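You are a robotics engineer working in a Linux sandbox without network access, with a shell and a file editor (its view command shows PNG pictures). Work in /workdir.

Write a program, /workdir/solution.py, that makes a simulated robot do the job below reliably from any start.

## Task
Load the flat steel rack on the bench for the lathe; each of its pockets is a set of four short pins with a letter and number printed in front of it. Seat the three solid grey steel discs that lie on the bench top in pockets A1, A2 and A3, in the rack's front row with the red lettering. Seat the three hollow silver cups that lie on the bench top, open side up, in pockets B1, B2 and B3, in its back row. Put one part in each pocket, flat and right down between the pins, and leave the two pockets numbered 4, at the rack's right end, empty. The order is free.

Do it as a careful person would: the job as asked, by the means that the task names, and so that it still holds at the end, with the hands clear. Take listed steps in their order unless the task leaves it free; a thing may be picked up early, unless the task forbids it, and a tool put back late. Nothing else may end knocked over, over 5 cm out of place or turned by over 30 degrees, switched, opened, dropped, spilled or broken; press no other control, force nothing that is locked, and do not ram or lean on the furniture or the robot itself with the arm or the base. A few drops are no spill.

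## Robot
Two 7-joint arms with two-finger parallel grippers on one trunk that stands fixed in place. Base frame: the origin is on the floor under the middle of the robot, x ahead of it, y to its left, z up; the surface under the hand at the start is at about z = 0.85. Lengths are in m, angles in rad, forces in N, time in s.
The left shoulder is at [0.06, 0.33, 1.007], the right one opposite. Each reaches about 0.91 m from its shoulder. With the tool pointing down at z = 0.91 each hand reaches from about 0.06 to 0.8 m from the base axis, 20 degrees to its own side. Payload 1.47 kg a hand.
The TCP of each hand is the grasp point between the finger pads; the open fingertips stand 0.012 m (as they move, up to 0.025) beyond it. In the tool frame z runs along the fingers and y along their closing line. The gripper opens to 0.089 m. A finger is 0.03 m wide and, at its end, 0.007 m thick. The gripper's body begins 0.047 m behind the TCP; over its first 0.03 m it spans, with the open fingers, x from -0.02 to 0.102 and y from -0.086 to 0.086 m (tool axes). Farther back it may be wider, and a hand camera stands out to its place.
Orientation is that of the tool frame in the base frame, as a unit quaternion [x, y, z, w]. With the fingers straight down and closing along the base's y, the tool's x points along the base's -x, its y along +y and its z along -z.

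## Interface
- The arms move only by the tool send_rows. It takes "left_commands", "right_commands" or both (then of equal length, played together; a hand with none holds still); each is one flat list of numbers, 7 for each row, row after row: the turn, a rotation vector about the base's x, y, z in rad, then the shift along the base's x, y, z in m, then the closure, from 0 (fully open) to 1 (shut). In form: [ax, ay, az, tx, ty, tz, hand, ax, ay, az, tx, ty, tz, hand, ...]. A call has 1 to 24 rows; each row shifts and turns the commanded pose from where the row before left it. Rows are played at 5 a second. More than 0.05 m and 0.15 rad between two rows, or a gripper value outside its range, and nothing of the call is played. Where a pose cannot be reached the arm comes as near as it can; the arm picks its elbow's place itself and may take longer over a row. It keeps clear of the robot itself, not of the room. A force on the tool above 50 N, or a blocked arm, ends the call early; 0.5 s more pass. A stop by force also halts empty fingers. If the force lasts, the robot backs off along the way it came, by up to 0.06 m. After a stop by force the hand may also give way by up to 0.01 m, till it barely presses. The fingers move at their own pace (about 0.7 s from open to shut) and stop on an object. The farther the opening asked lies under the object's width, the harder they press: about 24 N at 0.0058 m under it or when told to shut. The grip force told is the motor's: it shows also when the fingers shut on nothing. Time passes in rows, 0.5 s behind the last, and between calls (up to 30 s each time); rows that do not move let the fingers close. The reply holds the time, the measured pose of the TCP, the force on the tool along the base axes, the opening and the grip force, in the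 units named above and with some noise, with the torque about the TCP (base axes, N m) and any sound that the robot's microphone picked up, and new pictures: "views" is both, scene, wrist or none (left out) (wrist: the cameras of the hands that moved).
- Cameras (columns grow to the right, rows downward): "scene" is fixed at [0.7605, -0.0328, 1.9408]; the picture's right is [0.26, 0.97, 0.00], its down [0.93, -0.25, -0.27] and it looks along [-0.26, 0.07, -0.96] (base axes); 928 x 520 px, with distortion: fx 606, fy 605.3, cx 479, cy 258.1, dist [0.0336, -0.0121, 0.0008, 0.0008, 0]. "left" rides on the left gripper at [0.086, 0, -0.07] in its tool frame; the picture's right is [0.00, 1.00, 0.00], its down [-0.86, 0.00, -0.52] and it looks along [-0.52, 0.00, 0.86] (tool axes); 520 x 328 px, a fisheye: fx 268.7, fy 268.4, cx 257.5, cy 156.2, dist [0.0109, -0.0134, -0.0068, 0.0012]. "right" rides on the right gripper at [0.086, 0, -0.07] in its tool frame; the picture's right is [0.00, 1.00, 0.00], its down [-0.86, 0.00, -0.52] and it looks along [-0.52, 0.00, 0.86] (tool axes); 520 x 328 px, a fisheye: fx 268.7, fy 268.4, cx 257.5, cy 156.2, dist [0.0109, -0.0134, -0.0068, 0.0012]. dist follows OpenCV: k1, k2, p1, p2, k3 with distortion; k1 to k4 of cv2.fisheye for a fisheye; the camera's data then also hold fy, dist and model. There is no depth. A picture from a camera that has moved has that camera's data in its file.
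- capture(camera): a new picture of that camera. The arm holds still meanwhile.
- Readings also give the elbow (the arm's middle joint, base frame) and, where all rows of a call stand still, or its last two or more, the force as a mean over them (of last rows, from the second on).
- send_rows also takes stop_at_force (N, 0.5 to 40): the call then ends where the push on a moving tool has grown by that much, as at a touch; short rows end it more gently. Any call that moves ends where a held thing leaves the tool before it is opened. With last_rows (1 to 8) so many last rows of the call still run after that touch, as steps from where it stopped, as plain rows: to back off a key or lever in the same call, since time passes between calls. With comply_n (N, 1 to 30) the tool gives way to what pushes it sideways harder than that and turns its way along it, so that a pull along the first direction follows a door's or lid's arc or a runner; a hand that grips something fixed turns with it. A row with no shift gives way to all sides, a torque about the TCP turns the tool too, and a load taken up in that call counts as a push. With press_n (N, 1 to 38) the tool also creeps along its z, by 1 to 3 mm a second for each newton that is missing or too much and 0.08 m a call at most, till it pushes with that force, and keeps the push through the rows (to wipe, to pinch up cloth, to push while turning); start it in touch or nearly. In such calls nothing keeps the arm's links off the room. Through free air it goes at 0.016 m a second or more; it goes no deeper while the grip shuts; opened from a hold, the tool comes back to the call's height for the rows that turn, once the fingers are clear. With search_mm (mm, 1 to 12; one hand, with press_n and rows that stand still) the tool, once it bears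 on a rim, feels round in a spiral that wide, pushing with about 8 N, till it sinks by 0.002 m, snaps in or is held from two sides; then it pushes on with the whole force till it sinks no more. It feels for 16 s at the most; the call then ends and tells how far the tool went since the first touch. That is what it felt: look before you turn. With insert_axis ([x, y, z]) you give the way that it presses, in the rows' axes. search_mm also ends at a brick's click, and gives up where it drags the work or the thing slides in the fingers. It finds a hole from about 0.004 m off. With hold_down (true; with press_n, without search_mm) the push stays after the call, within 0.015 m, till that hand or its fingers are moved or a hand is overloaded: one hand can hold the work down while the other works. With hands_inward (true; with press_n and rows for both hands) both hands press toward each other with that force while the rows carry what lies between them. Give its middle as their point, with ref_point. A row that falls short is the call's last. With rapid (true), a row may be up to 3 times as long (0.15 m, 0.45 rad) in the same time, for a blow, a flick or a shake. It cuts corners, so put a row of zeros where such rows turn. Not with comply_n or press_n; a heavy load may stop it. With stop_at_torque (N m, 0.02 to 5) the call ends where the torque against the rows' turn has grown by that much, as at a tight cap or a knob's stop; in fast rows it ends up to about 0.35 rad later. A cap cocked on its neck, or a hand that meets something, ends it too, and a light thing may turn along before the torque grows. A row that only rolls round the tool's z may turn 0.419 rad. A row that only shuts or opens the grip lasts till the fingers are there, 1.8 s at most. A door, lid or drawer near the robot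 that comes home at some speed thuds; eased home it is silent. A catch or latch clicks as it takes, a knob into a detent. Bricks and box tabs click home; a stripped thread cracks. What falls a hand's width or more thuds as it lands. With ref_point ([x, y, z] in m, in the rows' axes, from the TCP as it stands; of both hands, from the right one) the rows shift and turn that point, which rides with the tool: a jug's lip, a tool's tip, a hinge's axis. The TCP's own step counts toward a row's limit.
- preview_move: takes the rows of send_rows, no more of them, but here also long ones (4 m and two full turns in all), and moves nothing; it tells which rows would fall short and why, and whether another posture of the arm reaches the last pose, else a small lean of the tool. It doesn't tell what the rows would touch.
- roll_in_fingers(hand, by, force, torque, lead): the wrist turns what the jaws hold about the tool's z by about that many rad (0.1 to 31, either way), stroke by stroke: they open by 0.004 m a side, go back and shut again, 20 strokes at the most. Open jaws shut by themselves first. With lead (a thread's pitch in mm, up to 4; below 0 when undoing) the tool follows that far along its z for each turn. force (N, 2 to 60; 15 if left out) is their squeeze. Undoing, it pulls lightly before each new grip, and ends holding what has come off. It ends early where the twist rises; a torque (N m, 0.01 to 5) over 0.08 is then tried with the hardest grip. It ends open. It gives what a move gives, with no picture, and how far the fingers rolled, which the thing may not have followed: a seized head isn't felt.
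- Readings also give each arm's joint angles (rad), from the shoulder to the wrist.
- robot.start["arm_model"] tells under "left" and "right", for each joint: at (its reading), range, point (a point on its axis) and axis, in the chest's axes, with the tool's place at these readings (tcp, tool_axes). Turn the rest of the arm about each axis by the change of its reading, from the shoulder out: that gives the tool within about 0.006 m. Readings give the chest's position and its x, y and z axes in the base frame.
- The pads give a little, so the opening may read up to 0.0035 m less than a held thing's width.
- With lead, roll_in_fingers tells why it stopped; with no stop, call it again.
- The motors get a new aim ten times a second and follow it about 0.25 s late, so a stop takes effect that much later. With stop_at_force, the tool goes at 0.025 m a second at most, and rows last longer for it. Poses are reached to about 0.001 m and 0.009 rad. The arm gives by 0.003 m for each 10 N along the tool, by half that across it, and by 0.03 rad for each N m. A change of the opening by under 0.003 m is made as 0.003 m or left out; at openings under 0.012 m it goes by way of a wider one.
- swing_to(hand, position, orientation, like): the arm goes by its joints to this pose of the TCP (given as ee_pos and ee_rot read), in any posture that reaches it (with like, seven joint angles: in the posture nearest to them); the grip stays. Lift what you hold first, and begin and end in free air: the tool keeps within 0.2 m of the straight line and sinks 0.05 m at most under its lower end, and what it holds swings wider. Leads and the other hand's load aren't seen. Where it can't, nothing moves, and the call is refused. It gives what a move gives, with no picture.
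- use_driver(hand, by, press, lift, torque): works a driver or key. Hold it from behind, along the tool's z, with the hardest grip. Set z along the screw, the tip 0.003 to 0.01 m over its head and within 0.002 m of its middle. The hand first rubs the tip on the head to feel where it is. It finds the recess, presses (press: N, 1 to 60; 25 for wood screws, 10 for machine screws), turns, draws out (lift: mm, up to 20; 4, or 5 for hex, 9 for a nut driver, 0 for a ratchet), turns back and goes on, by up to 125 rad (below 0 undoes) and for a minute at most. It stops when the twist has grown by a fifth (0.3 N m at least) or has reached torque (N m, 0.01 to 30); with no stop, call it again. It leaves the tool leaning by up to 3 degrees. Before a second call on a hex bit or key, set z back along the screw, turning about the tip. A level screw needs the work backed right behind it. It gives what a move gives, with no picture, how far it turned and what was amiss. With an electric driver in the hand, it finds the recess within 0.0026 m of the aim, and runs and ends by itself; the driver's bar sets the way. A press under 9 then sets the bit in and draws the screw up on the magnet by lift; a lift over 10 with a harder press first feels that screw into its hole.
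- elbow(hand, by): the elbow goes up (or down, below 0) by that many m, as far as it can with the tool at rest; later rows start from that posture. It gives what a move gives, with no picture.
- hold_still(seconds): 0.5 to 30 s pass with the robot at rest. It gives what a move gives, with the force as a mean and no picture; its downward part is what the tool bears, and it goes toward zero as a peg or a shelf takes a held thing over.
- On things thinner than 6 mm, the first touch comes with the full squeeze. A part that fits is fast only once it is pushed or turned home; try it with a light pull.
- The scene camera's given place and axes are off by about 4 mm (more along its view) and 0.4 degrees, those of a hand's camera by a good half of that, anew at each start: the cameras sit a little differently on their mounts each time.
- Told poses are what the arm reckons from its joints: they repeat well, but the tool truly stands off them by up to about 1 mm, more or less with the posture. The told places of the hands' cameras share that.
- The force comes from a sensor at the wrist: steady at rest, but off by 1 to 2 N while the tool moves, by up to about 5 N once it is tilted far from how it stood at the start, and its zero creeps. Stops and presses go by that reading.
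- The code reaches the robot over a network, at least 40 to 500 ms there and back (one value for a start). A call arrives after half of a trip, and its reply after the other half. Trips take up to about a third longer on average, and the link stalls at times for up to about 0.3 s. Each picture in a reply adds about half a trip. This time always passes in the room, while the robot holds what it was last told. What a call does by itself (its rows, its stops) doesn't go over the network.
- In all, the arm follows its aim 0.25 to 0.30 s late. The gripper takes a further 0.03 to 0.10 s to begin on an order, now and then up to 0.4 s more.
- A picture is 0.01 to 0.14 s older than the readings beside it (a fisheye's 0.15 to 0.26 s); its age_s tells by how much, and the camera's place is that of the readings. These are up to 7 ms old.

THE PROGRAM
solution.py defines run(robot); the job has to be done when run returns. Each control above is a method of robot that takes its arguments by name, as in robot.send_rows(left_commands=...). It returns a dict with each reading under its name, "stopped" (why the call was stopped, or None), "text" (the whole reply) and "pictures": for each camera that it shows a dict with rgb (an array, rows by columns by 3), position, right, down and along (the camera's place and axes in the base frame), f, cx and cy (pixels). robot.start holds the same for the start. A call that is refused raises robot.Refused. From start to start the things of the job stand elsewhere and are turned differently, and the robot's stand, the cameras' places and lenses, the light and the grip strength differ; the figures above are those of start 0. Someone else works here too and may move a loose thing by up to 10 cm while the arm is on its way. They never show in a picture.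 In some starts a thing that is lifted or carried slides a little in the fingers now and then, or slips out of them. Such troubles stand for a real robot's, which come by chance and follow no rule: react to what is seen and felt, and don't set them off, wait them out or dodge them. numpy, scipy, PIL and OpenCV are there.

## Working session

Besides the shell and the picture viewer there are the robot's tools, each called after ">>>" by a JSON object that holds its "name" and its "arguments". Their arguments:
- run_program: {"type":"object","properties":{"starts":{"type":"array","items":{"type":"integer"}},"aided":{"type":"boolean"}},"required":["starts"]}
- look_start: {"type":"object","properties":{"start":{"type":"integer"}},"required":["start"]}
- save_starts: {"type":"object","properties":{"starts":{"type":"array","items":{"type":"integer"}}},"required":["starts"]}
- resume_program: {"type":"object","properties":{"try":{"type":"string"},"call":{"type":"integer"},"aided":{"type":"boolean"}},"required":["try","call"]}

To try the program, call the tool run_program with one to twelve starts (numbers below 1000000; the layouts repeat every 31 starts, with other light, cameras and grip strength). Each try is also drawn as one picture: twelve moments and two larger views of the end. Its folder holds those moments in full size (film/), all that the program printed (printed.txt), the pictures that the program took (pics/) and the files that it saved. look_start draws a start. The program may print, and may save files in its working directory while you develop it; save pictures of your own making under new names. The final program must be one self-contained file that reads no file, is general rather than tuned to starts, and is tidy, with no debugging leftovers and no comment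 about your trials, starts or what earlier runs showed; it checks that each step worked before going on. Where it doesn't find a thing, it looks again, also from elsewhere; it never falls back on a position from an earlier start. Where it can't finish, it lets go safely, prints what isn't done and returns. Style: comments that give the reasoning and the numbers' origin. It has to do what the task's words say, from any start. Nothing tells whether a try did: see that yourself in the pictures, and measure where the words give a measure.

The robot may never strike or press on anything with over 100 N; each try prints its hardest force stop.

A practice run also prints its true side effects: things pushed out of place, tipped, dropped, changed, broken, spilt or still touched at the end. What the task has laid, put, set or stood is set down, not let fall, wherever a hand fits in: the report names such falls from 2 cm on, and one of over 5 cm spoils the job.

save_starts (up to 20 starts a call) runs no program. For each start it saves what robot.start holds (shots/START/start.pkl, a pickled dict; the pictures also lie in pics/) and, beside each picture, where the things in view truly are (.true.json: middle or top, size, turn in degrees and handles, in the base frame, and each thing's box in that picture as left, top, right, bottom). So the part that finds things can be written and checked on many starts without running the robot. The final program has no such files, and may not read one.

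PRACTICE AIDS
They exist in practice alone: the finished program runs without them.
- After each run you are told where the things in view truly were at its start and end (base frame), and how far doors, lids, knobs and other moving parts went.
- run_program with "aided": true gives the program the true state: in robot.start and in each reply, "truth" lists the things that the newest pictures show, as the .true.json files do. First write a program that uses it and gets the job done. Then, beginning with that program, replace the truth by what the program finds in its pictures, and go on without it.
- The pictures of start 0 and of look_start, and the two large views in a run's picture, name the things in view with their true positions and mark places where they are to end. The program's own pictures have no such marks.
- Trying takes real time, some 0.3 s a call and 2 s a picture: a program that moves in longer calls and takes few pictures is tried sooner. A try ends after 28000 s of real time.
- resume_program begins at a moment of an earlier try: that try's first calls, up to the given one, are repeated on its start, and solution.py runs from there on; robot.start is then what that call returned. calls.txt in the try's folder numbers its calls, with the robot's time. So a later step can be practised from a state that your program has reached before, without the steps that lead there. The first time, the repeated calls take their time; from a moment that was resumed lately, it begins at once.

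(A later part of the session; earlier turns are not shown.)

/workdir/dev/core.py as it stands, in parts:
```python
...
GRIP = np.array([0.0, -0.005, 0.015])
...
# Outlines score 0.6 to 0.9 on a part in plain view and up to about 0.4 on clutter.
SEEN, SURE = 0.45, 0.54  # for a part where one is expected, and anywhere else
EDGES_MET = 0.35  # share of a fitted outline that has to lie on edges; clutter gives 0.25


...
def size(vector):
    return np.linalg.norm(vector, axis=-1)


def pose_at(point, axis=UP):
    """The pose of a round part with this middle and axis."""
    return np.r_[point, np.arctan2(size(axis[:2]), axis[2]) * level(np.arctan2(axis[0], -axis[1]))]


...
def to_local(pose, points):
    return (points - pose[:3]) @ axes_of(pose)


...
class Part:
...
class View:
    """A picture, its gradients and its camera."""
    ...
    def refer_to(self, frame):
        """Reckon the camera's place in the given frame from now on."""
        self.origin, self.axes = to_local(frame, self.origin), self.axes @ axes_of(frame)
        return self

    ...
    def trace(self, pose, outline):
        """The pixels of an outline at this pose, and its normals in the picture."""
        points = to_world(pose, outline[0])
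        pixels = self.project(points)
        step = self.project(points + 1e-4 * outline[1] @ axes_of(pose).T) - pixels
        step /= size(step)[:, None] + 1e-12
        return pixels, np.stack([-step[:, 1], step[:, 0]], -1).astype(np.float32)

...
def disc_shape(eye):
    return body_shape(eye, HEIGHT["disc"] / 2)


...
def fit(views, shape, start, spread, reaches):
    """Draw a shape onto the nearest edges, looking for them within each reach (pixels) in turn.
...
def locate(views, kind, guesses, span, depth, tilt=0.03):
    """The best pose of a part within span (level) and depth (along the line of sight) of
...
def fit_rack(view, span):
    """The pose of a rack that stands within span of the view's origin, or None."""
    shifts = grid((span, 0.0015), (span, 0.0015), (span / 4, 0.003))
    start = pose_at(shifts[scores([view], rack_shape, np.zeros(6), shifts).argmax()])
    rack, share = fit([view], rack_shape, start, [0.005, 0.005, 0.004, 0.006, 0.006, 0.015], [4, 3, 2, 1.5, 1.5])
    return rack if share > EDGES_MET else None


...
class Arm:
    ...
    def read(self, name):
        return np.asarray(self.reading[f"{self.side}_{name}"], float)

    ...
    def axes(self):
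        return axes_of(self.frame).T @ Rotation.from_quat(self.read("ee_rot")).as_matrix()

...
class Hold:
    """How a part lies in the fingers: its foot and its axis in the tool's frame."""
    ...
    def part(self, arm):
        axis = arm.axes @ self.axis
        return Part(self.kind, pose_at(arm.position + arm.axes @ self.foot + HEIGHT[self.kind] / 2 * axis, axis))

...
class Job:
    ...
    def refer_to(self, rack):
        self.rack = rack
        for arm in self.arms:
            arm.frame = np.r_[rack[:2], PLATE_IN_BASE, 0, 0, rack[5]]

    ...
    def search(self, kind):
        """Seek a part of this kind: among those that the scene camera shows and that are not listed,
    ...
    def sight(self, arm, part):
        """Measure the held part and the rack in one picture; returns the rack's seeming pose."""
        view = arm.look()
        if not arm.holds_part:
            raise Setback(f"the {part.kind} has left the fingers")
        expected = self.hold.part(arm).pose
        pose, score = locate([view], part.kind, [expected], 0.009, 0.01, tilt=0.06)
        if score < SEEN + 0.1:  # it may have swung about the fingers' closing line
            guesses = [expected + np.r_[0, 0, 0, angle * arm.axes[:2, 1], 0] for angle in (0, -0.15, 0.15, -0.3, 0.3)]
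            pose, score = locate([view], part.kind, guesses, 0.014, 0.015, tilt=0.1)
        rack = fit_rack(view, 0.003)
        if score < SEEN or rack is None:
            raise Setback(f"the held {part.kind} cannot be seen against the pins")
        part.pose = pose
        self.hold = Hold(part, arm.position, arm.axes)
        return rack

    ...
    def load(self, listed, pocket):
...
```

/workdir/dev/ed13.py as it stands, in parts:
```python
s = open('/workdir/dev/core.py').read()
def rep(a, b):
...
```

View /workdir/runs/020_start127/film.png

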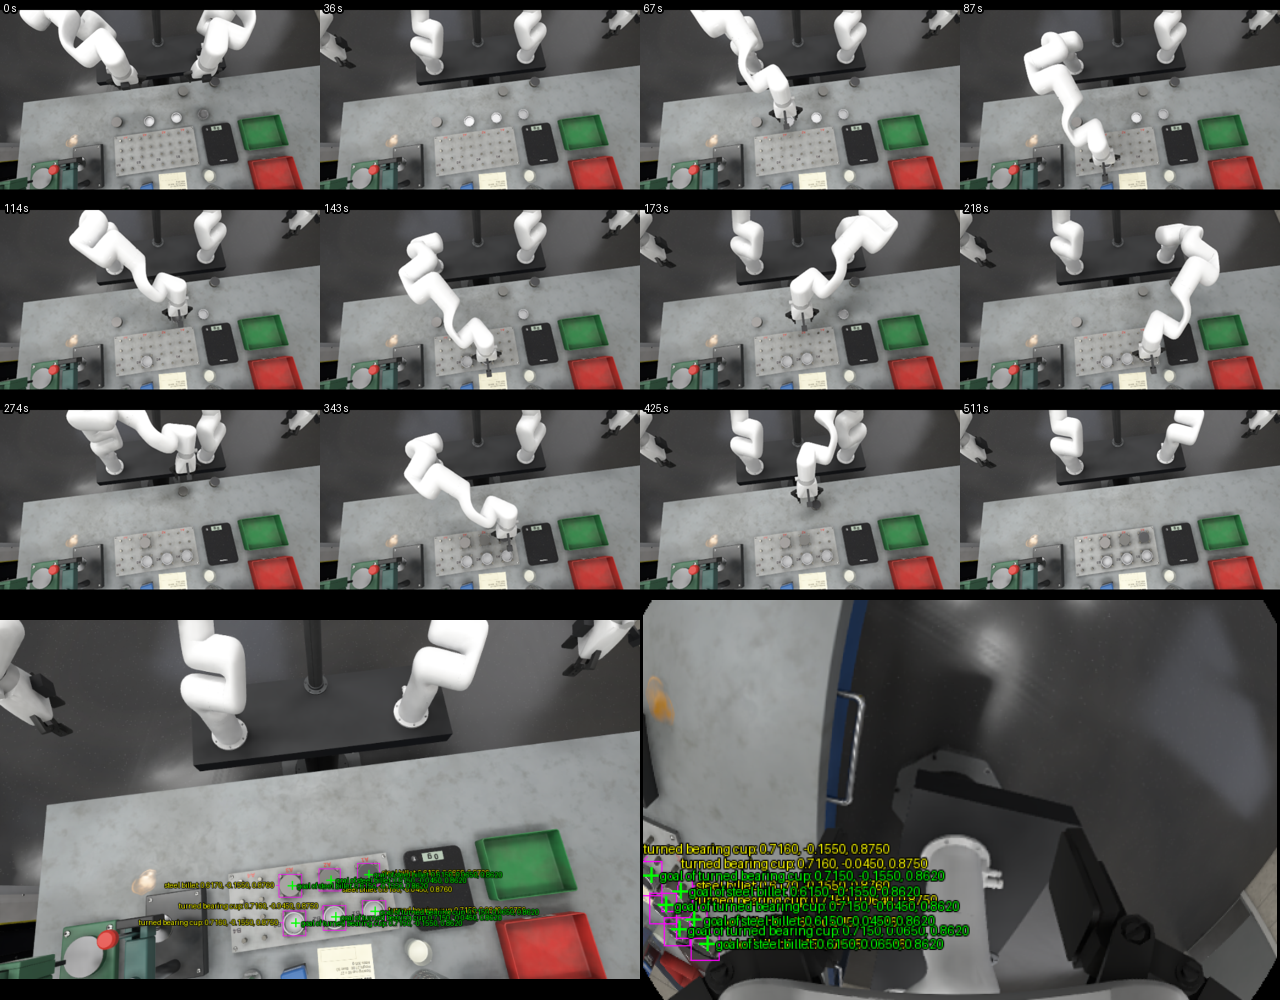

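```bash
cd /workdir/runs/020_start127; ls; ls pics | wc -l; wc -l calls.txt; cut -c1-150 calls.txt | sed -n 125,260p
```

```text
calls.txt
film
film.png
pics
printed.txt
solution.py
158
314 calls.txt
125 242.8 s hold_still
126 242.9 s capture
127 245.6 s send_rows
128 246.8 s hold_still
129 247.0 s capture
130 249.0 s send_rows
131 250.6 s send_rows
132 252.6 s send_rows
133 254.2 s send_rows
134 255.4 s hold_still
135 255.6 s capture
136 258.6 s send_rows
137 261.5 s send_rows
138 262.6 s hold_still
139 262.8 s capture
140 264.3 s send_rows
141 265.8 s send_rows
142 267.1 s hold_still
143 267.2 s capture
144 270.5 s send_rows
145 271.9 s send_rows
146 274.4 s send_rows
147 275.6 s hold_still
148 275.8 s capture
149 278.5 s send_rows
150 280.1 s send_rows
151 281.3 s hold_still
152 281.4 s capture
153 282.5 s send_rows
154 283.7 s hold_still
155 283.9 s capture
156 286.6 s send_rows
157 287.8 s hold_still
158 288.0 s capture
159 290.1 s send_rows
160 291.6 s send_rows
161 294.3 s send_rows
162 296.0 s send_rows
163 297.1 s hold_still
164 297.3 s capture
165 298.5 s send_rows
166 299.7 s hold_still
167 299.9 s capture
168 302.3 s send_rows
169 305.3 s send_rows
170 306.5 s hold_still
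171 306.6 s capture
172 308.2 s send_rows
173 309.7 s send_rows
174 310.9 s hold_still
175 311.0 s capture
176 314.3 s send_rows
177 315.7 s send_rows
178 319.5 s send_rows
179 320.6 s hold_still
180 320.8 s capture
181 324.1 s send_rows
182 325.6 s send_rows
183 326.8 s hold_still
184 326.9 s capture
185 328.0 s send_rows
186 329.3 s hold_still
187 329.4 s capture
188 332.2 s send_rows
189 333.3 s hold_still
190 333.5 s capture
191 335.4 s send_rows
192 336.9 s send_rows
193 340.4 s send_rows
194 342.7 s send_rows
195 343.9 s hold_still
196 344.1 s capture
197 345.3 s send_rows
198 346.4 s hold_still
199 346.6 s capture
200 347.8 s send_rows
201 349.0 s hold_still
202 349.1 s capture
203 350.4 s send_rows
204 351.5 s hold_still
205 351.7 s capture
206 352.9 s send_rows
207 354.0 s hold_still
208 354.2 s capture
209 355.4 s send_rows
210 357.5 s send_rows
211 358.6 s hold_still
212 358.8 s capture
213 360.2 s send_rows
214 361.4 s hold_still
215 361.5 s capture
216 362.7 s send_rows
217 363.9 s hold_still
218 364.1 s capture
219 366.5 s send_rows
220 367.6 s hold_still
221 367.9 s capture
222 369.1 s send_rows
223 370.3 s hold_still
224 370.5 s capture
225 372.7 s send_rows
226 373.9 s hold_still
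227 374.1 s capture
228 375.6 s send_rows
229 376.8 s hold_still
230 376.9 s capture
231 378.1 s send_rows
232 379.2 s hold_still
233 379.4 s capture
234 381.8 s send_rows
235 382.9 s hold_still
236 383.1 s capture
237 384.6 s send_rows
238 385.8 s hold_still
239 386.9 s send_rows
240 389.4 s send_rows
241 393.0 s send_rows
242 394.1 s send_rows
243 395.6 s send_rows
244 396.7 s send_rows
245 397.8 s send_rows
246 399.0 s hold_still
247 399.1 s capture
248 402.6 s send_rows
249 407.0 s send_rows
250 411.3 s send_rows
251 413.2 s send_rows
252 414.4 s hold_still
253 414.6 s capture
254 417.1 s send_rows
255 418.6 s send_rows
256 419.8 s hold_still
257 420.0 s capture
258 421.1 s send_rows
259 422.0 s send_rows
260 425.1 s send_rows
```

```bash
cd /workdir/runs/020_start127; ls pics | grep png | tr '\n' ' '; cat pics/$(ls pics | grep json | sed -n 50p)
```

```text
000_left.png 000_right.png 000_scene.png 012_scene.png 017_right.png 021_right.png 026_right.png 030_right.png 034_right.png 041_right.png 045_right.png 050_right.png 055_right.png 061_right.png 066_right.png 069_right.png 073_right.png 080_right.png 083_right.png 089_right.png 094_right.png 102_left.png 107_left.png 111_left.png 115_left.png 118_left.png 125_left.png 128_left.png 133_left.png 138_left.png 146_right.png 150_right.png 153_right.png 157_right.png 163_right.png 168_right.png 172_right.png 178_right.png 182_right.png 185_right.png 188_right.png 195_right.png 198_right.png 203_right.png 207_right.png 212_right.png 217_right.png 220_right.png 223_right.png 230_right.png 233_right.png 236_right.png 239_right.png 242_right.png 246_right.png 250_right.png 253_right.png 256_right.png 259_right.png 262_right.png 265_right.png 268_right.png 272_right.png 283_right.png 290_left.png 294_left.png 301_left.png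 304_left.png 308_left.png 311_left.png 314_left.png 321_left.png 324_left.png 328_left.png 332_left.png 340_right.png 343_right.png 350_left.png 353_left.png {"position": [0.6709, 0.0665, 1.0171], "right": [-0.0045, -1.0, -0.002], "down": [-0.9798, 0.004, 0.2003], "along": [-0.2002, 0.0028, -0.9798], "f": 268.7, "cx": 257.5, "cy": 156.2, "fy": 268.4, "dist": [0.0109, -0.0134, -0.0068, 0.0012], "model": "fisheye", "age_s": 0.227}
```

```bash
cd /workdir/runs/020_start127; python3 - <<'EOF'
import cv2, numpy as np, json
ns = [223,230,233,236,239,242,246,250,253,256,259,262,265,268,272]
ims=[]
for n in ns:
    im = cv2.imread(f'pics/{n:03d}_right.png'); j=json.load(open(f'pics/{n:03d}_right.json'))
    print(n, j['position'], j['along'])
    cv2.putText(im, str(n), (5,20), 0, 0.7, (0,255,255), 2); ims.append(im)
m = np.vstack([np.hstack(ims[i:i+3]) for i in range(0,15,3)])
cv2.imwrite('/workdir/dev/m.png', m)
EOF
```

```text
223 [0.363, 0.3119, 0.9753] [-0.1905, -0.0042, -0.9817]
230 [0.6709, 0.0665, 1.0171] [-0.2002, 0.0028, -0.9798]
233 [0.6721, 0.065, 1.0197] [-0.2126, 0.0038, -0.9771]
236 [0.6729, 0.0651, 1.0233] [-0.2137, -0.0048, -0.9769]
239 [0.6715, 0.0653, 1.0236] [-0.2036, 0.0021, -0.9791]
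242 [0.6701, 0.0653, 1.0244] [-0.1946, -0.0012, -0.9809]
246 [0.6713, 0.0647, 1.0174] [-0.1939, 0.0007, -0.981]
250 [0.6714, 0.0647, 1.0259] [-0.1946, 0.0005, -0.9809]
253 [0.67, 0.0651, 1.0298] [-0.1737, -0.0028, -0.9848]
256 [0.6703, 0.0655, 1.0181] [-0.1733, -0.0023, -0.9848]
259 [0.6704, 0.0652, 1.0272] [-0.1739, -0.003, -0.9848]
262 [0.6701, 0.065, 1.0183] [-0.1728, -0.0019, -0.985]
265 [0.6703, 0.0649, 1.0288] [-0.1739, -0.0028, -0.9848]
268 [0.6601, 0.0653, 1.0336] [-0.0965, -0.0011, -0.9953]
272 [0.6599, 0.0648, 1.0223] [-0.092, 0.0042, -0.9957]
```

View /workdir/dev/m.png

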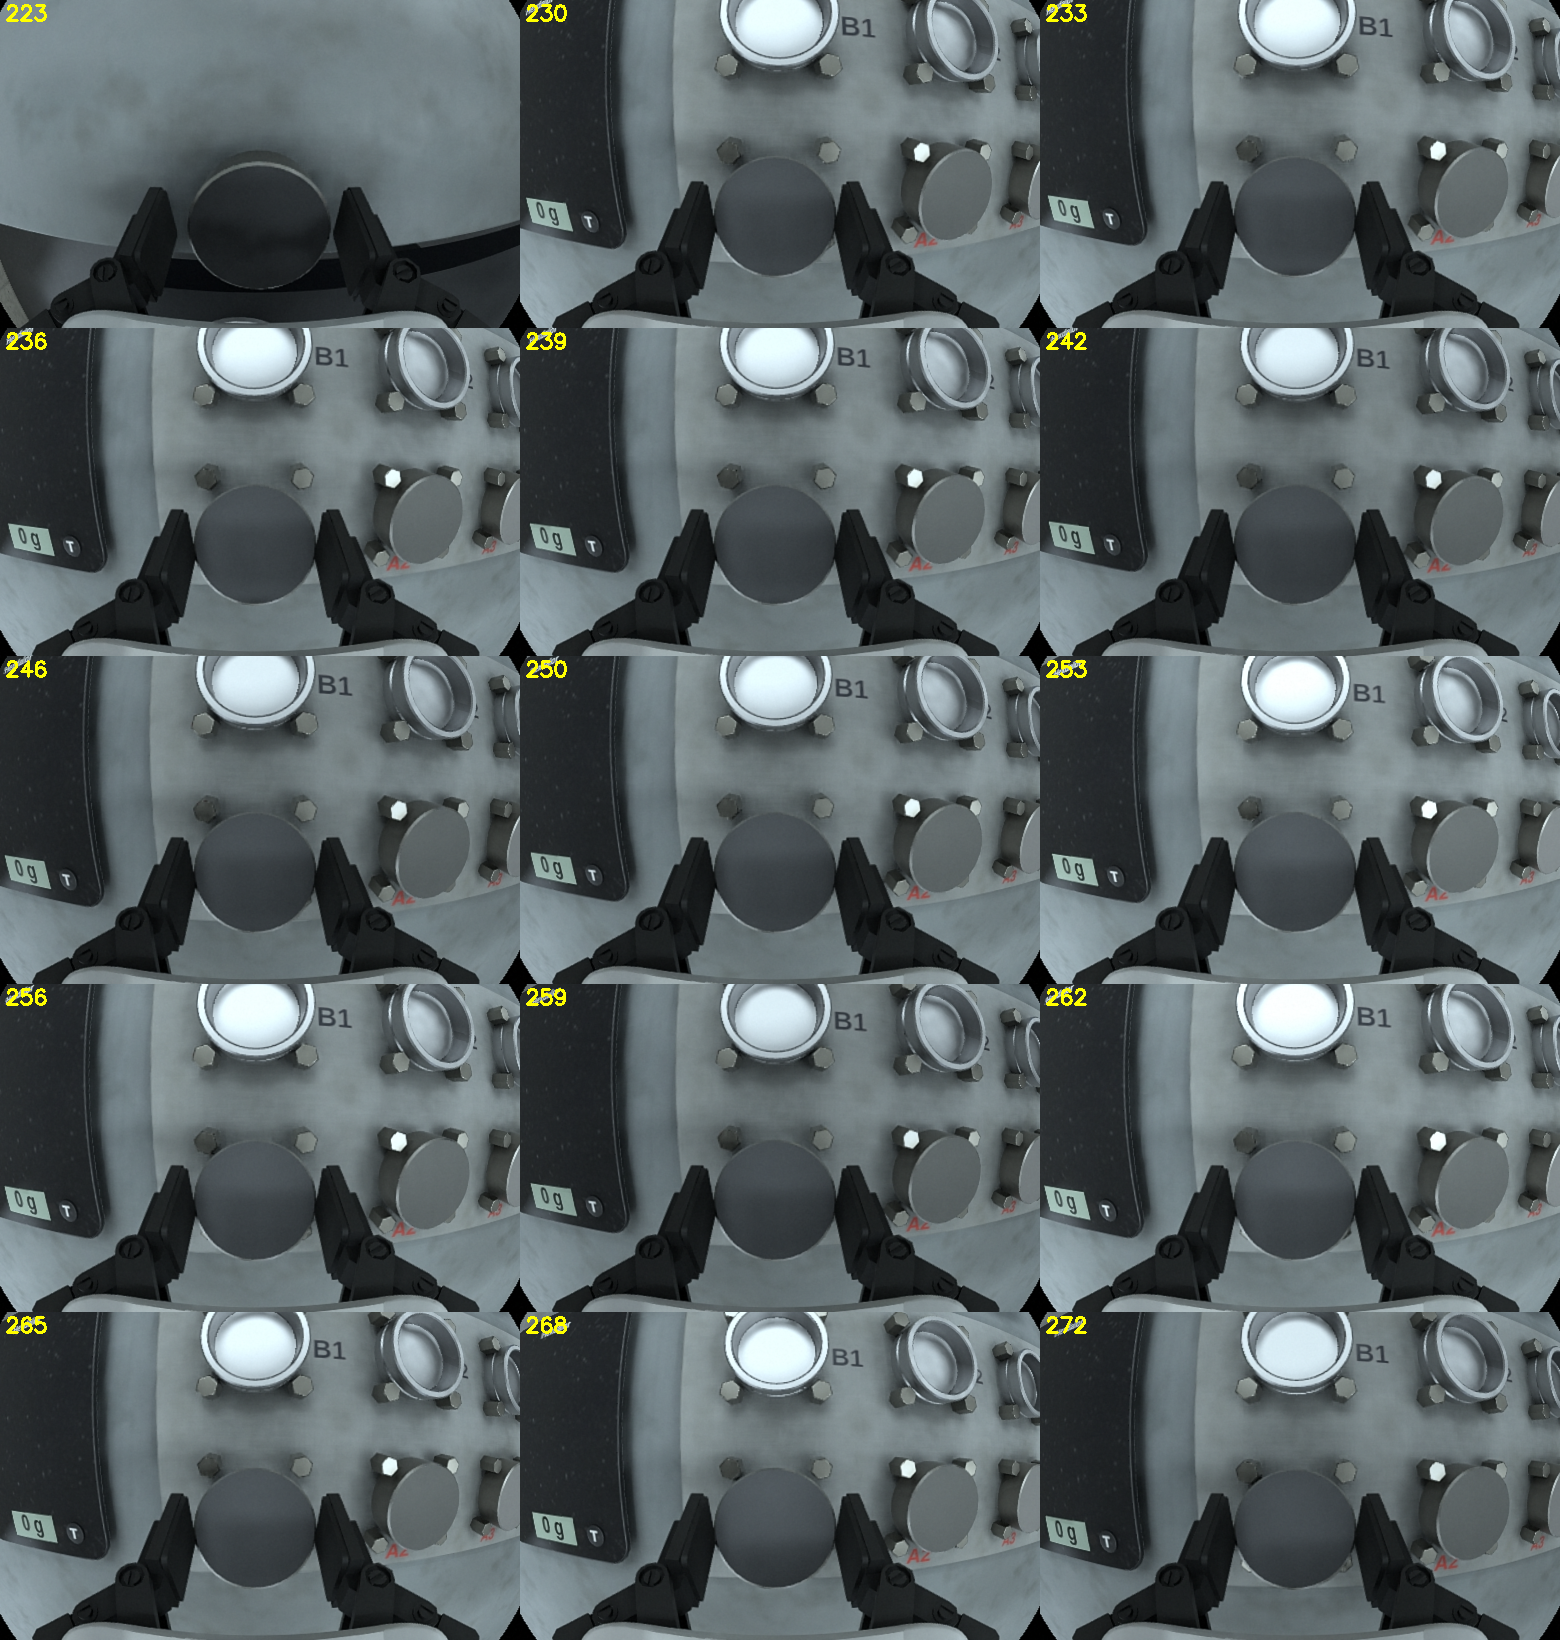

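```bash
cd /workdir/dev; export OMP_NUM_THREADS=1 OPENBLAS_NUM_THREADS=1; cat > t_swing.py <<'EOF'
import json, sys, time
import numpy as np, cv2
from core import *
np.set_printoptions(precision=1, suppress=True, linewidth=200)
F = np.array([0.665, -0.1, 0.862, 0, 0, -np.pi/2])
def load(n):
    j = json.load(open(f'../runs/020_start127/pics/{n:03d}_right.json'))
    j['rgb'] = cv2.imread(f'../runs/020_start127/pics/{n:03d}_right.png')[..., ::-1]
    return View(j).refer_to(F)
def toolpose(v):
    # camera axes in tool frame
    C = Rotation.from_matrix(np.array([[0,1,0],[-0.86,0,-0.52],[-0.52,0,0.86]])).as_matrix()
    T = v.axes.T @ C
    return v.origin - T @ np.array([0.086,0,-0.07]), T
v = load(223); p, T = toolpose(v)
pose, sc = locate([v], 'disc', [pose_at(p - GRIP)], 0.014, 0.003)
print('pick', pose[:3]*1000, pose[3:5].round(2)*100, sc)
hold = Hold(Part('disc', pose), p, T)
for n in (230, 246, 262, 272):
    v = load(n); p, T = toolpose(v)
    class A: position = p; axes = T
    e = hold.part(A).pose
    print(n, 'expected', e[:3]*1000, e[3:5]*100)
    t0=time.time(); pose, sc = locate([v], 'disc', [e], 0.009, 0.01, tilt=0.06)
    print('   plain', pose[:3]*1000, pose[3:5]*100, f'{sc:.2f} {time.time()-t0:.2f}s')
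    for a in np.arange(-0.6, 0.31, 0.1):
        t0=time.time(); g = e + np.r_[0,0,0, a*T[:2,1], 0]
        pose, sc = locate([v], 'disc', [g], 0.014, 0.015, tilt=0.1)
        _, share = fit([v], disc_shape, pose, [0.003,0.003,0.003,0.1,0.1,1],[1.5])
        print(f'   {a:5.2f}', pose[:3]*1000, pose[3:5]*100, f'{sc:.2f} share {share:.2f} n {len(disc_shape(to_local(pose, v.origin))[0])} {time.time()-t0:.2f}s')
EOF
python3 t_swing.py
```

```text
pick [-411.  -353.     2.1] [0. 0.] 0.8928688764572144
230 expected [-166.5  -46.2   44.4] [-0.7  0.7]
   plain [-167.6  -46.5   34.2] [-0.3  0.9] 0.52 0.10s
   -0.60 [-169.2  -52.6   31.4] [-62.7   1.1] 0.60 share 0.37 n 60 0.36s
   -0.50 [-166.7  -48.1   31.7] [-50.4   0.6] 0.52 share 0.35 n 60 0.26s
   -0.40 [-170.   -46.7   31.5] [-40.6   0.7] 0.50 share 0.23 n 60 0.18s
   -0.30 [-166.5  -45.5   31.8] [-30.6   1.2] 0.50 share 0.22 n 60 0.17s
   -0.20 [-166.6  -47.5   31.1] [-19.4   0.1] 0.59 share 0.48 n 60 0.17s
   -0.10 [-168.5  -48.9   31.2] [-8.2  0.6] 0.59 share 0.40 n 88 0.41s
   -0.00 [-169.1  -47.5   31.3] [-0.5  2.8] 0.58 share 0.40 n 94 0.38s
    0.10 [-168.9  -46.4   31.8] [6.6 1.4] 0.53 share 0.33 n 98 0.31s
    0.20 [-160.9  -36.8   51.8] [21.6 -1.2] 0.39 share 0.28 n 100 0.51s
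    0.30 [-169.2  -53.3   31.6] [30.2  0.7] 0.35 share 0.25 n 124 0.35s
246 expected [-164.5  -45.    44.4] [-0.   0.5]
   plain [-166.8  -45.2   33.8] [ 0.7 -0.7] 0.47 0.12s
   -0.60 [-165.4  -50.    31.6] [-60.3   1.1] 0.55 share 0.25 n 60 0.20s
   -0.50 [-164.7  -47.9   31.4] [-50.2   0.5] 0.49 share 0.38 n 60 0.17s
   -0.40 [-168.2  -46.1   31.9] [-40.1   1.2] 0.45 share 0.33 n 60 0.17s
   -0.30 [-164.7  -44.4   31.5] [-30.    0.7] 0.48 share 0.24 n 60 0.18s
   -0.20 [-164.4  -46.3   31.1] [-18.2  -0.3] 0.57 share 0.47 n 60 0.18s
   -0.10 [-166.4  -47.7   30.8] [-9.3 -0.6] 0.57 share 0.34 n 84 0.23s
   -0.00 [-166.8  -46.1   31.5] [0.4 1.7] 0.54 share 0.41 n 94 0.28s
    0.10 [-166.8  -45.    32.2] [8.8 1.5] 0.50 share 0.32 n 98 1.12s
    0.20 [-160.1  -36.3   49.3] [18.1  0.5] 0.38 share 0.29 n 98 0.79s
    0.30 [-159.2  -34.7   51.8] [30.3 -0.6] 0.34 share 0.21 n 120 0.37s
262 expected [-164.5  -43.8   44.2] [2.1 0.2]
   plain [-166.8  -43.6   33.8] [ 1.9 -0.1] 0.50 0.10s
   -0.60 [-164.7  -47.9   31.1] [-58.9   0. ] 0.56 share 0.49 n 60 0.17s
   -0.50 [-168.1  -46.3   31.2] [-48.1   1.1] 0.51 share 0.41 n 60 0.18s
   -0.40 [-167.8  -45.2   31.1] [-37.8   0.3] 0.48 share 0.33 n 60 0.17s
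   -0.30 [-163.5  -45.9   31.6] [-28.    0.4] 0.49 share 0.21 n 60 0.19s
   -0.20 [-164.5  -44.8   30.8] [-16.4   0.1] 0.58 share 0.46 n 60 0.18s
   -0.10 [-166.4  -46.1   30.7] [-7.1 -1.2] 0.52 share 0.36 n 86 0.59s
   -0.00 [-165.5  -44.4   31.5] [ 4.3 -0.9] 0.55 share 0.36 n 96 0.57s
    0.10 [-166.   -44.1   31.3] [10.8  0.5] 0.47 share 0.29 n 98 0.30s
    0.20 [-165.6  -44.8   31.6] [21.4  0. ] 0.38 share 0.25 n 120 0.42s
    0.30 [-168.9  -35.3   49.1] [30.7  1.6] 0.32 share 0.24 n 120 0.38s
272 expected [-164.9  -44.8   44.6] [10.3  0.9]
   plain [-164.8  -43.6   33.7] [9. 1.] 0.49 0.11s
   -0.60 [-168.8  -49.2   31.1] [-50.3   0.6] 0.53 share 0.33 n 60 0.21s
   -0.50 [-164.8  -47.6   31.4] [-40.2   1.1] 0.48 share 0.29 n 60 0.41s
   -0.40 [-164.8  -46.7   31.2] [-30.    1.1] 0.47 share 0.32 n 60 0.21s
   -0.30 [-169.4  -47.1   30.9] [-18.6   1. ] 0.51 share 0.36 n 60 0.19s
   -0.20 [-165.1  -44.9   31.2] [-9.2  1.4] 0.54 share 0.46 n 60 0.19s
   -0.10 [-167.9  -45.5   31.1] [1.9 1.5] 0.52 share 0.34 n 86 0.64s
   -0.00 [-166.   -44.7   31.2] [9.9 0.4] 0.52 share 0.34 n 94 0.42s
    0.10 [-165.1  -42.7   34.3] [18.9  1.6] 0.43 share 0.23 n 98 0.33s
    0.20 [-173.3  -35.3   52.6] [30.5  1.2] 0.41 share 0.21 n 98 0.69s
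    0.30 [-167.2  -50.5   30.8] [40.8  0. ] 0.37 share 0.20 n 124 0.35s
```

```bash
cd /workdir; cat > solution.py <<'EOF'
def run(robot):
    r = robot.capture(camera="right")
    print(r["right_ee_pos"], r["right_ee_rot"], r["right_force"], r["right_grip_width"])
    for t in r["truth"]:
        if "billet" in t["name"] or "a1" in t["name"]:
            print(t)
EOF
```

```text
(no output)
```

>>> {"name": "resume_program", "arguments": {"try": "020_start127", "call": 212, "aided": true}}

```text
start 127: the program crashed; ended at 359 s after 1 calls; force stops 0; side effects: bench billet is still touched; picture: runs/021_start127/film.png
truly, at the start (base frame, m): turned bearing cup middle [0.5, 0.2, 0.863], turned -90.0 degrees; rack pocket b1 top [0.715, 0.065, 0.862], turned -90.0 degrees; turned bearing cup middle [0.5, 0.04, 0.863], turned -90.0 degrees; rack pocket b2 top [0.715, -0.045, 0.862], turned -90.0 degrees; turned bearing cup middle [0.5, -0.12, 0.863], turned -90.0 degrees; rack pocket b3 top [0.715, -0.155, 0.862], turned -90.0 degrees; steel billet middle [0.309, 0.31, 0.864], turned 155.0 degrees; rack pocket a1 top [0.615, 0.065, 0.862], turned -90.0 degrees; steel billet middle [0.343, 0.106, 0.864], turned 63.0 degrees; rack pocket a2 top [0.615, -0.045, 0.862], turned -90.0 degrees; steel billet middle [0.479, -0.307, 0.864], turned -56.0 degrees; rack pocket a3 top [0.615, -0.155, 0.862], turned -90.0 degrees; parts scale tare button middle [0.589, 0.205, 0.869], slid to -0.0 (shut 0.0, open 0.002); parts scale middle [0.675, 0.26, 0.859], turned -90.0 degrees; left bench drawer middle [0.482, 0.276, 0.713], slid to 0.0 (shut 0.0, open 0.38); gauge plunger middle [0.675, -0.47, 1.06], slid to -0.0 (shut 0.0, open 0.08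)
truly, at the end (base frame, m): turned bearing cup middle [0.715, 0.064, 0.875], turned -90.0 degrees; rack pocket b1 top [0.715, 0.065, 0.862], turned -90.0 degrees; turned bearing cup middle [0.716, -0.045, 0.875], turned -90.0 degrees; rack pocket b2 top [0.715, -0.045, 0.862], turned -90.0 degrees; turned bearing cup middle [0.716, -0.155, 0.875], turned -90.0 degrees; rack pocket b3 top [0.715, -0.155, 0.862], turned -90.0 degrees; steel billet middle [0.61, 0.065, 0.888], turned 148.0 degrees; rack pocket a1 top [0.615, 0.065, 0.862], turned -90.0 degrees; steel billet middle [0.616, -0.045, 0.876], turned 64.0 degrees; rack pocket a2 top [0.615, -0.045, 0.862], turned -90.0 degrees; steel billet middle [0.617, -0.155, 0.876], turned -56.0 degrees; rack pocket a3 top [0.615, -0.155, 0.862], turned -90.0 degrees; parts scale tare button middle [0.589, 0.205, 0.869], slid to -0.0 (shut 0.0, open 0.002); parts scale middle [0.675, 0.26, 0.859], turned -90.0 degrees; coolant sample beaker middle [0.825, 0.16, 0.888], turned -90.0 degrees; job card middle [0.845, -0.03, 0.85], turned -93.0 degrees
truly, parts that move: parts scale tare button slides from 0 (shut) to 2 (open) mm: -0 at the start, -0 to -0 on the way, -0 at the end; left bench drawer slides from 0 (shut) to 380 (open) mm: 0 at the start, 0 to 0 on the way, 0 at the end; gauge plunger slides from 0 (shut) to 80 (open) mm: -0 at the start, -0 to -0 on the way, -0 at the end; right bench drawer slides from 0 (shut) to 380 (open) mm: 0 at the start, 0 to 0 on the way, 0 at the end; press ram slides from 0 (shut) to 72 (open) mm: -0 at the start, -0 to -0 on the way, -0 at the end
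Traceback (most recent call last):
  File "solution.py", line 3, in run
    print(r["right_ee_pos"], r["right_ee_rot"], r["right_force"], r["right_grip_width"])
          ~^^^^^^^^^^^^^^^^
KeyError: 'right_ee_pos'
```

```bash
cd /workdir; cp dev/core.py solution.py; md5sum solution.py runs/020_start127/solution.py
```

```text
8200b43eb8a608f56a8d753cf3ad54c6  solution.py
8200b43eb8a608f56a8d753cf3ad54c6  runs/020_start127/solution.py
```

```bash
cd /workdir/dev; export OMP_NUM_THREADS=1 OPENBLAS_NUM_THREADS=1; cat > t_swing2.py <<'EOF'
exec(open('t_swing.py').read().split("v = load(223)")[0])
v = load(246)
rack = fit_rack(v, 0.012); print('rack', rack*1000)
v.refer_to(rack); p, T = toolpose(v)
truth = np.array([-0.165, -0.055, 0.026])
out=[]
for a in np.arange(-0.8, 0.11, 0.1):
    g = np.r_[truth, a, 0, 0]
    pose, sc = locate([v], 'disc', [g], 0.008, 0.008, tilt=0.1)
    _, share = fit([v], disc_shape, pose, [0.003,0.003,0.003,0.1,0.1,1],[1.5])
    print(f'   {a:5.2f}', pose[:3]*1000, pose[3:5]*100, f'{sc:.2f} share {share:.2f} n {len(disc_shape(to_local(pose, v.origin))[0])}')
    im = cv2.resize(np.uint8(np.clip(v.rgb[120:300,160:350,::-1]*1.7,0,255)), None, fx=2, fy=2, interpolation=cv2.INTER_CUBIC)
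    for q in v.trace(pose, disc_shape(to_local(pose, v.origin)))[0]:
        cv2.circle(im, tuple(np.int32((q-[160,120]+0.5)*2)), 1, (0,255,255), -1)
    cv2.putText(im, f'{a:.1f} {sc:.2f}', (5,20), 0, 0.6, (0,0,255), 2)
    out.append(im)
raw = cv2.resize(np.uint8(np.clip(v.rgb[120:300,160:350,::-1]*1.7,0,255)), None, fx=2, fy=2, interpolation=cv2.INTER_CUBIC)
out=[raw]+out[2:9]
cv2.imwrite('m.png', np.vstack([np.hstack(out[:4]), np.hstack(out[4:])]))
EOF
python3 t_swing2.py
```

```text
rack [-1.3  2.9 -0.9  0.   1.   0.6]
   -0.80 [-164.9  -55.9   29. ] [-79.1   0.8] 0.67 share 0.39 n 90
   -0.70 [-165.1  -55.9   26. ] [-66.8  -1. ] 0.86 share 0.54 n 70
   -0.60 [-164.8  -55.7   26.2] [-59.7  -0.2] 0.81 share 0.64 n 60
   -0.50 [-165.   -55.8   24.2] [-48.9   0.1] 0.80 share 0.63 n 60
   -0.40 [-165.   -54.9   24.4] [-40.2  -0.2] 0.83 share 0.65 n 60
   -0.30 [-164.9  -53.8   24.8] [-28.6  -0.1] 0.87 share 0.69 n 60
   -0.20 [-165.   -53.6   24.5] [-23.   -0.1] 0.85 share 0.66 n 60
   -0.10 [-164.8  -51.4   27.1] [-13.6  -0.7] 0.70 share 0.54 n 78
   -0.00 [-164.   -50.1   29. ] [-1.3 -0.7] 0.58 share 0.34 n 94
    0.10 [-165.2  -48.2   23.7] [10.9  0.2] 0.47 share 0.31 n 100
```

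View /workdir/dev/m.png

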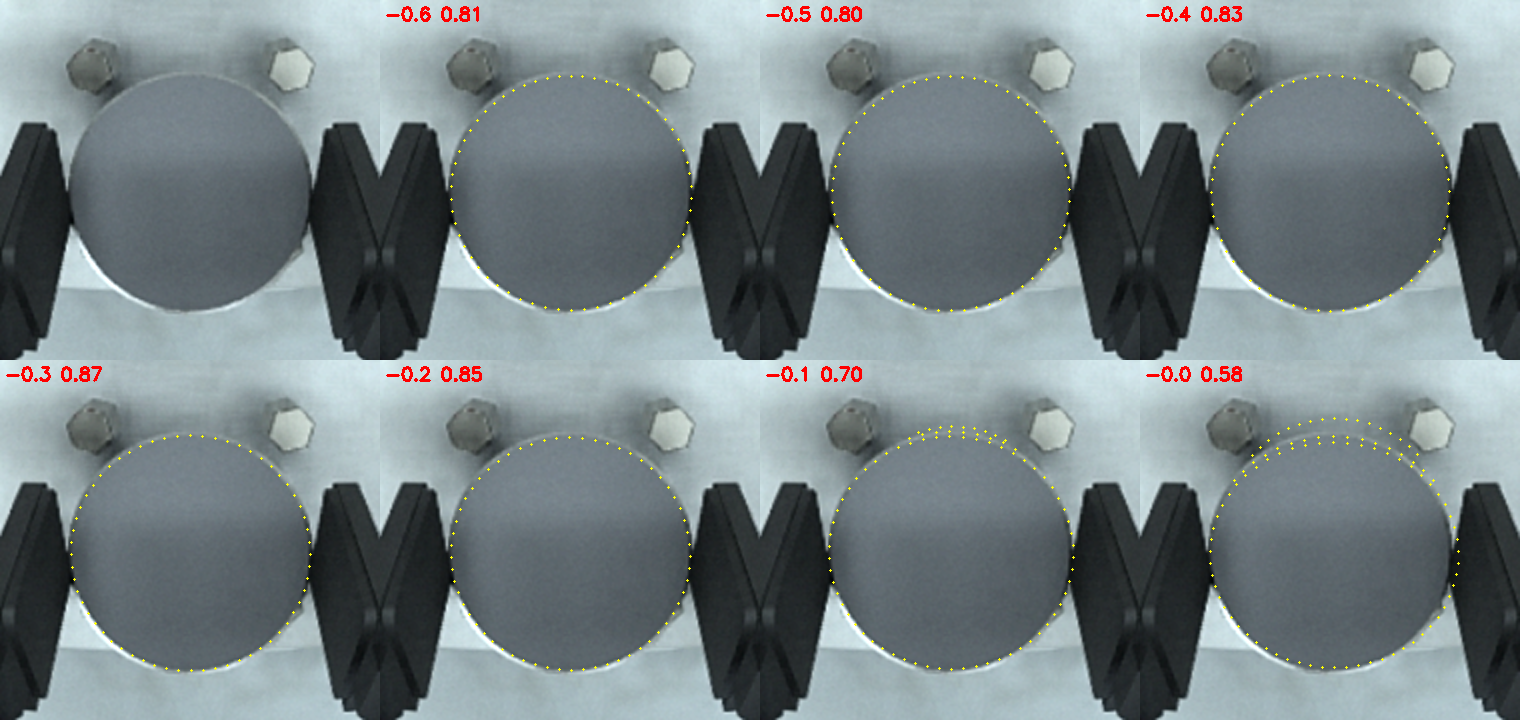

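```bash
cd /workdir/dev; export OMP_NUM_THREADS=1 OPENBLAS_NUM_THREADS=1; cat > t_slide.py <<'EOF'
import pickle, re, sys, glob
import numpy as np
from core import *
np.set_printoptions(precision=1, suppress=True, linewidth=200)
num = r'[-\d.]+'
allsc = {'disc': [], 'cup': []}; alld=[]
cases=[]
for run in sorted(glob.glob('../runs/*/views.pkl')):
    d = run[:-9]
    if int(d.split('/')[2][:3]) < int(sys.argv[1]): continue
    try: views = {v['n']: v for v in pickle.load(open(run, 'rb'))}
    except Exception as e: continue
    n, res = None, {}
    for l in open(d + 'log.txt'):
        m = re.search(r'\] look #(\d+)', l)
        if m: n = int(m[1])
        m = re.search(rf'\] locate ({num}) (\w+) \[([^\]]*)\] t\[([^\]]*)\]', l)
        if m and n: res.setdefault(n, []).append((float(m[1]), m[2], np.r_[np.array(m[3].split(), float)/1000, np.radians(np.array(m[4].split(), float)), 0]))
    hold = None
    for n in sorted(views):
        v = views[n]
        if n not in res or 'caller' not in v: continue
        if 'sight' in v['caller'] and hold:
            class A: position = v['tcp']; axes = v['tool']
            e = hold.part(A).pose
            sc, kind, pose = res[n][0]
            allsc[kind].append(sc); dd = size(pose[:3]-e[:3]); alld.append(dd)
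            if dd > 0.0035 or sc < 0.6:
                cases.append((d, n, kind, e, v))
                print(d[8:], n, kind, f'{sc:.2f}', 'moved', (pose[:3]-e[:3])*1000, np.degrees(pose[3:5]-e[3:5]), [f'{s:.2f} {(p[:3]-e[:3])*1000} {np.degrees(p[3:5]-e[3:5])}' for s,_,p in res[n][1:]])
        if 'follow' in v['caller'] or 'sight' in v['caller']:
            sc, kind, pose = res[n][-1]
            hold = Hold(Part(kind, pose), v['tcp'], v['tool'])
for k in allsc: print(k, len(allsc[k]), np.percentile(allsc[k], [0,1,5,25,50,75]).round(2)*100)
print(np.percentile(alld, [50,75,90,95,99])*1000)
pickle.dump(cases, open('slide_cases.pkl','wb'))
EOF
python3 t_slide.py 8 | cut -c1-190 | tail -60
```

```text
009_start1/ 24 cup 0.72 moved [ 3.  -0.6 -3.6] [-0.4  0.4] []
009_start1/ 39 cup 0.72 moved [ 4.3  0.5 -0.5] [-0.6  0.1] []
010_start6/ 82 disc 0.83 moved [ 1.9 -0.7 -2.9] [0.4 0.7] []
011_start12/ 159 disc 0.32 moved [ 4.9 -2.5 -5.6] [0.1 0. ] ['0.40 [-5.5 -5.9 -2.4] [-8.5  0.2]']
011_start12/ 166 disc 0.38 moved [  1.2  -1.2 -10.4] [-0. -0.] ['0.42 [  1.3  -2.3 -13.1] [-8.7 -0.3]']
011_start12/ 173 disc 0.37 moved [ 2.2  0.1 -7.9] [ 0.2 -0.2] ['0.41 [  1.2   2.  -13. ] [ 7.8 -0. ]']
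014_start11/ 35 disc 0.80 moved [-2.9 -0.1 -6.9] [ 0.1 -0.3] []
014_start4/ 27 cup 0.69 moved [-1.2  0.  -3.3] [-0.   0.4] []
015_start14/ 7 cup 0.70 moved [-3.8  0.1 -0.5] [-0.3 -0.3] []
015_start14/ 17 cup 0.68 moved [-4.1 -0.8 -0.5] [-0.3 -0.1] []
015_start20/ 44 disc 0.71 moved [-0.3 -0.1 -3.5] [ 0.6 -0. ] []
015_start22/ 89 disc 0.80 moved [-1.7 -0.3 -3.1] [-0.2 -0.1] []
disc 207 [32. 40. 69. 76. 78. 81.]
cup 304 [63. 64. 66. 69. 71. 73.]
[0.6 1.3 2.2 2.7 4.4]
```

```bash
cd /workdir/dev; export OMP_NUM_THREADS=1 OPENBLAS_NUM_THREADS=1; cat > t_swing3.py <<'EOF'
exec(open('t_swing.py').read().split("v = load(223)")[0])
import pickle
v = load(223); p, T = toolpose(v)
pose, sc = locate([v], 'disc', [pose_at(p - GRIP)], 0.014, 0.003)
hold = Hold(Part('disc', pose), p, T)
def wide(v, kind, e, T, angles, span, depth):
    t0=time.time()
    g = [e + np.r_[0,0,0, a*T[:2,1], 0] for a in angles]
    pose, sc = locate([v], kind, g, span, depth, tilt=0.1)
    return f'{(pose[:3])*1000} t{pose[3:5]*100} {sc:.2f} {time.time()-t0:.1f}s'
for n in (230, 246, 262):
    v = load(n); p, T = toolpose(v)
    class A: position = p; axes = T
    e = hold.part(A).pose
    print(n, 'old', wide(v,'disc',e,T,(0,-.15,.15,-.3,.3),0.014,0.015))
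    print(n, 'new', wide(v,'disc',e,T,(0,-.15,.15,-.3,.3),0.014,0.025))
    print(n, 'new2', wide(v,'disc',e,T,(0,-.15,.15,-.3,.3),0.017,0.022))
for d, n, kind, e, w in pickle.load(open('slide_cases.pkl','rb')):
    v = View(w['pic']); v.origin, v.axes = w['origin'], w['axes']
    tr = min(w['true'], key=lambda t: size(t[1]-e[:3])) if w['true'] else None
    print(d[8:], n, kind, 'exp', e[:3]*1000, 'true', tr and (tr[1]*1000, tr[2]))
    print('    old', wide(v,kind,e,w['tool'],(0,-.15,.15,-.3,.3),0.014,0.015))
    print('    new', wide(v,kind,e,w['tool'],(0,-.15,.15,-.3,.3),0.014,0.025))
EOF
python3 t_swing3.py
```

```text
230 old [-169.1  -47.5   31.3] t[-0.5  2.8] 0.58 9.1s
230 new [-168.4  -52.5   23.8] t[-30.   1.] 0.89 21.6s
230 new2 [-168.3  -52.5   23.9] t[-29.5   0.6] 0.89 5.3s
246 old [-166.2  -46.2   31.2] t[0.3 0.8] 0.53 0.6s
246 new [-166.3  -51.2   23.7] t[-29.5   0.6] 0.87 1.3s
246 new2 [-166.3  -51.2   23.7] t[-29.5   0.6] 0.87 14.7s
262 old [-165.5  -44.4   31.5] t[ 4.3 -0.9] 0.55 0.6s
262 new [-166.4  -49.6   23.3] t[-27.3  -0.1] 0.87 1.1s
262 new2 [-166.4  -49.6   23.3] t[-27.3  -0.1] 0.87 5.7s
009_start1/ 24 cup exp [-55.8  51.3  43.4] true (array([-53.,  52.,  41.]), 1)
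    old [-52.8  50.7  39.8] t[-0.7  2. ] 0.72 1.6s
    new [-52.8  50.7  39.8] t[-0.7  2. ] 0.72 13.2s
009_start1/ 39 cup exp [54.9 50.  44.5] true (array([59., 52., 45.]), 0)
    old [59.2 50.5 43.9] t[-0.8  0.1] 0.72 3.9s
    new [59.2 50.5 43.9] t[-0.8  0.1] 0.72 11.4s
010_start6/ 82 disc exp [ 55.  -49.5  45.2] true (array([ 56.3, -49.3,  44. ]), 1)
    old [ 56.9 -50.2  42.4] t[0.4 1.6] 0.82 1.2s
    new [ 56.9 -50.2  42.4] t[0.4 1.6] 0.82 2.5s
011_start12/ 159 disc exp [-165.9  -50.6   31.3] true (array([-166.,  -51.,   32.]), 53)
    old [-171.4  -56.5   28.8] t[-15.5  -0.4] 0.40 0.6s
    new [-165.1  -57.7    8. ] t[-16.   -1.4] 0.44 1.9s
011_start12/ 166 disc exp [-164.6  -50.4   37.7] true (array([-165.,  -52.,   39.]), 45)
    old [-163.5  -49.4   24.9] t[14.7 -1.2] 0.42 0.6s
    new [-164.8  -51.9   19.6] t[-14.4  -0. ] 0.47 2.1s
011_start12/ 173 disc exp [-164.6  -50.7   37.6] true (array([-165.,  -51.,   39.]), 46)
    old [-163.4  -48.7   24.6] t[13.5  0.6] 0.41 1.4s
    new [-164.7  -53.7   16.8] t[-15.4   0.6] 0.49 2.1s
014_start11/ 35 disc exp [-166.2  -50.2   44.9] true None
    old [-169.1  -50.3   38. ] t[0.3 0.7] 0.80 0.8s
    new [-169.1  -50.3   38. ] t[0.3 0.7] 0.80 1.4s
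014_start4/ 27 cup exp [-165.4   50.1   44.7] true None
    old [-166.6   50.1   41.5] t[-0.2  1.6] 0.69 2.1s
    new [-166.6   50.1   41.5] t[-0.2  1.6] 0.69 3.8s
015_start14/ 7 cup exp [55.3 49.9 44.9] true None
    old [51.5 50.  44.3] t[-0.5  0.7] 0.71 1.7s
    new [51.5 50.  44.3] t[-0.5  0.7] 0.71 6.7s
015_start14/ 17 cup exp [-55.4  50.4  45.3] true None
    old [-59.5  49.6  44.8] t[-0.1  0.3] 0.68 1.7s
    new [-59.5  49.6  44.8] t[-0.1  0.3] 0.68 8.1s
015_start20/ 44 disc exp [ 56.6 -50.3  16.1] true None
    old [ 56.2 -51.   11.6] t[-0.1  0.6] 0.72 0.8s
    new [ 56.2 -51.   11.6] t[-0.1  0.6] 0.72 1.9s
015_start22/ 89 disc exp [-165.6  -50.3   45. ] true None
    old [-167.3  -50.6   41.8] t[-0.6  1.2] 0.80 0.9s
    new [-167.3  -50.6   41.8] t[-0.6  1.2] 0.80 1.7s
```

```bash
cd /workdir; cp dev/core.py dev/core_v9.py; cat > dev/ed14.py <<'EOF'
s = open('/workdir/dev/core.py').read()
def rep(a, b):
    global s
    assert s.count(a) == 1, (s.count(a), a)
    s = s.replace(a, b)
rep('''        if score < SEEN + 0.1:  # it may have swung about the fingers' closing line
            guesses = [expected + np.r_[0, 0, 0, angle * arm.axes[:2, 1], 0] for angle in (0, -0.15, 0.15, -0.3, 0.3)]
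            pose, score = locate([view], part.kind, guesses, 0.014, 0.015, tilt=0.1)
''', '''        if score < PLAIN:
            # It may have slid by as much as the 24 mm that the fingers hold, and swung about their closing line.
            guesses = [expected + np.r_[0, 0, 0, angle * arm.axes[:2, 1], 0] for angle in (0, -0.15, 0.15, -0.3, 0.3)]
            slid = locate([view], part.kind, guesses, 0.014, 0.025, tilt=0.1)
            if slid[1] > max(score, SURE):
                pose, score = slid
''')
rep('''SEEN, SURE = 0.45, 0.54  # for a part where one is expected, and anywhere else
''', '''SEEN, SURE = 0.45, 0.54  # for a part where one is expected, and anywhere else
PLAIN = 0.6  # below this, another pose may well fit better
''')
open('/workdir/dev/core.py', 'w').write(s)
EOF
python3 dev/ed14.py; cp dev/core.py solution.py; grep -n "def sight" -A 22 solution.py; awk 'length>120' solution.py
```

```text
1071:    def sight(self, arm, part):
1072-        """Measure the held part and the rack in one picture; returns the rack's seeming pose."""
1073-        view = arm.look()
1074-        if not arm.holds_part:
1075-            raise Setback(f"the {part.kind} has left the fingers")
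1076-        expected = self.hold.part(arm).pose
1077-        pose, score = locate([view], part.kind, [expected], 0.009, 0.01, tilt=0.06)
1078-        if score < PLAIN:
1079-            # It may have slid by as much as the 24 mm that the fingers hold, and swung about their closing line.
1080-            guesses = [expected + np.r_[0, 0, 0, angle * arm.axes[:2, 1], 0] for angle in (0, -0.15, 0.15, -0.3, 0.3)]
1081-            slid = locate([view], part.kind, guesses, 0.014, 0.025, tilt=0.1)
1082-            if slid[1] > max(score, SURE):
1083-                pose, score = slid
1084-        rack = fit_rack(view, 0.003)
1085-        if score < SEEN or rack is None:
1086-            raise Setback(f"the held {part.kind} cannot be seen against the pins")
1087-        part.pose = pose
1088-        self.hold = Hold(part, arm.position, arm.axes)
1089-        return rack
1090-
1091-    def lower(self, arm, depth):
1092-        """Down by about that depth, the last of it slowly, until something bears the part."""
1093-        if not (depth > 0.005 and arm.shift((0.004 - depth) * UP, 0.003, stop_at_force=TOUCH)):
```

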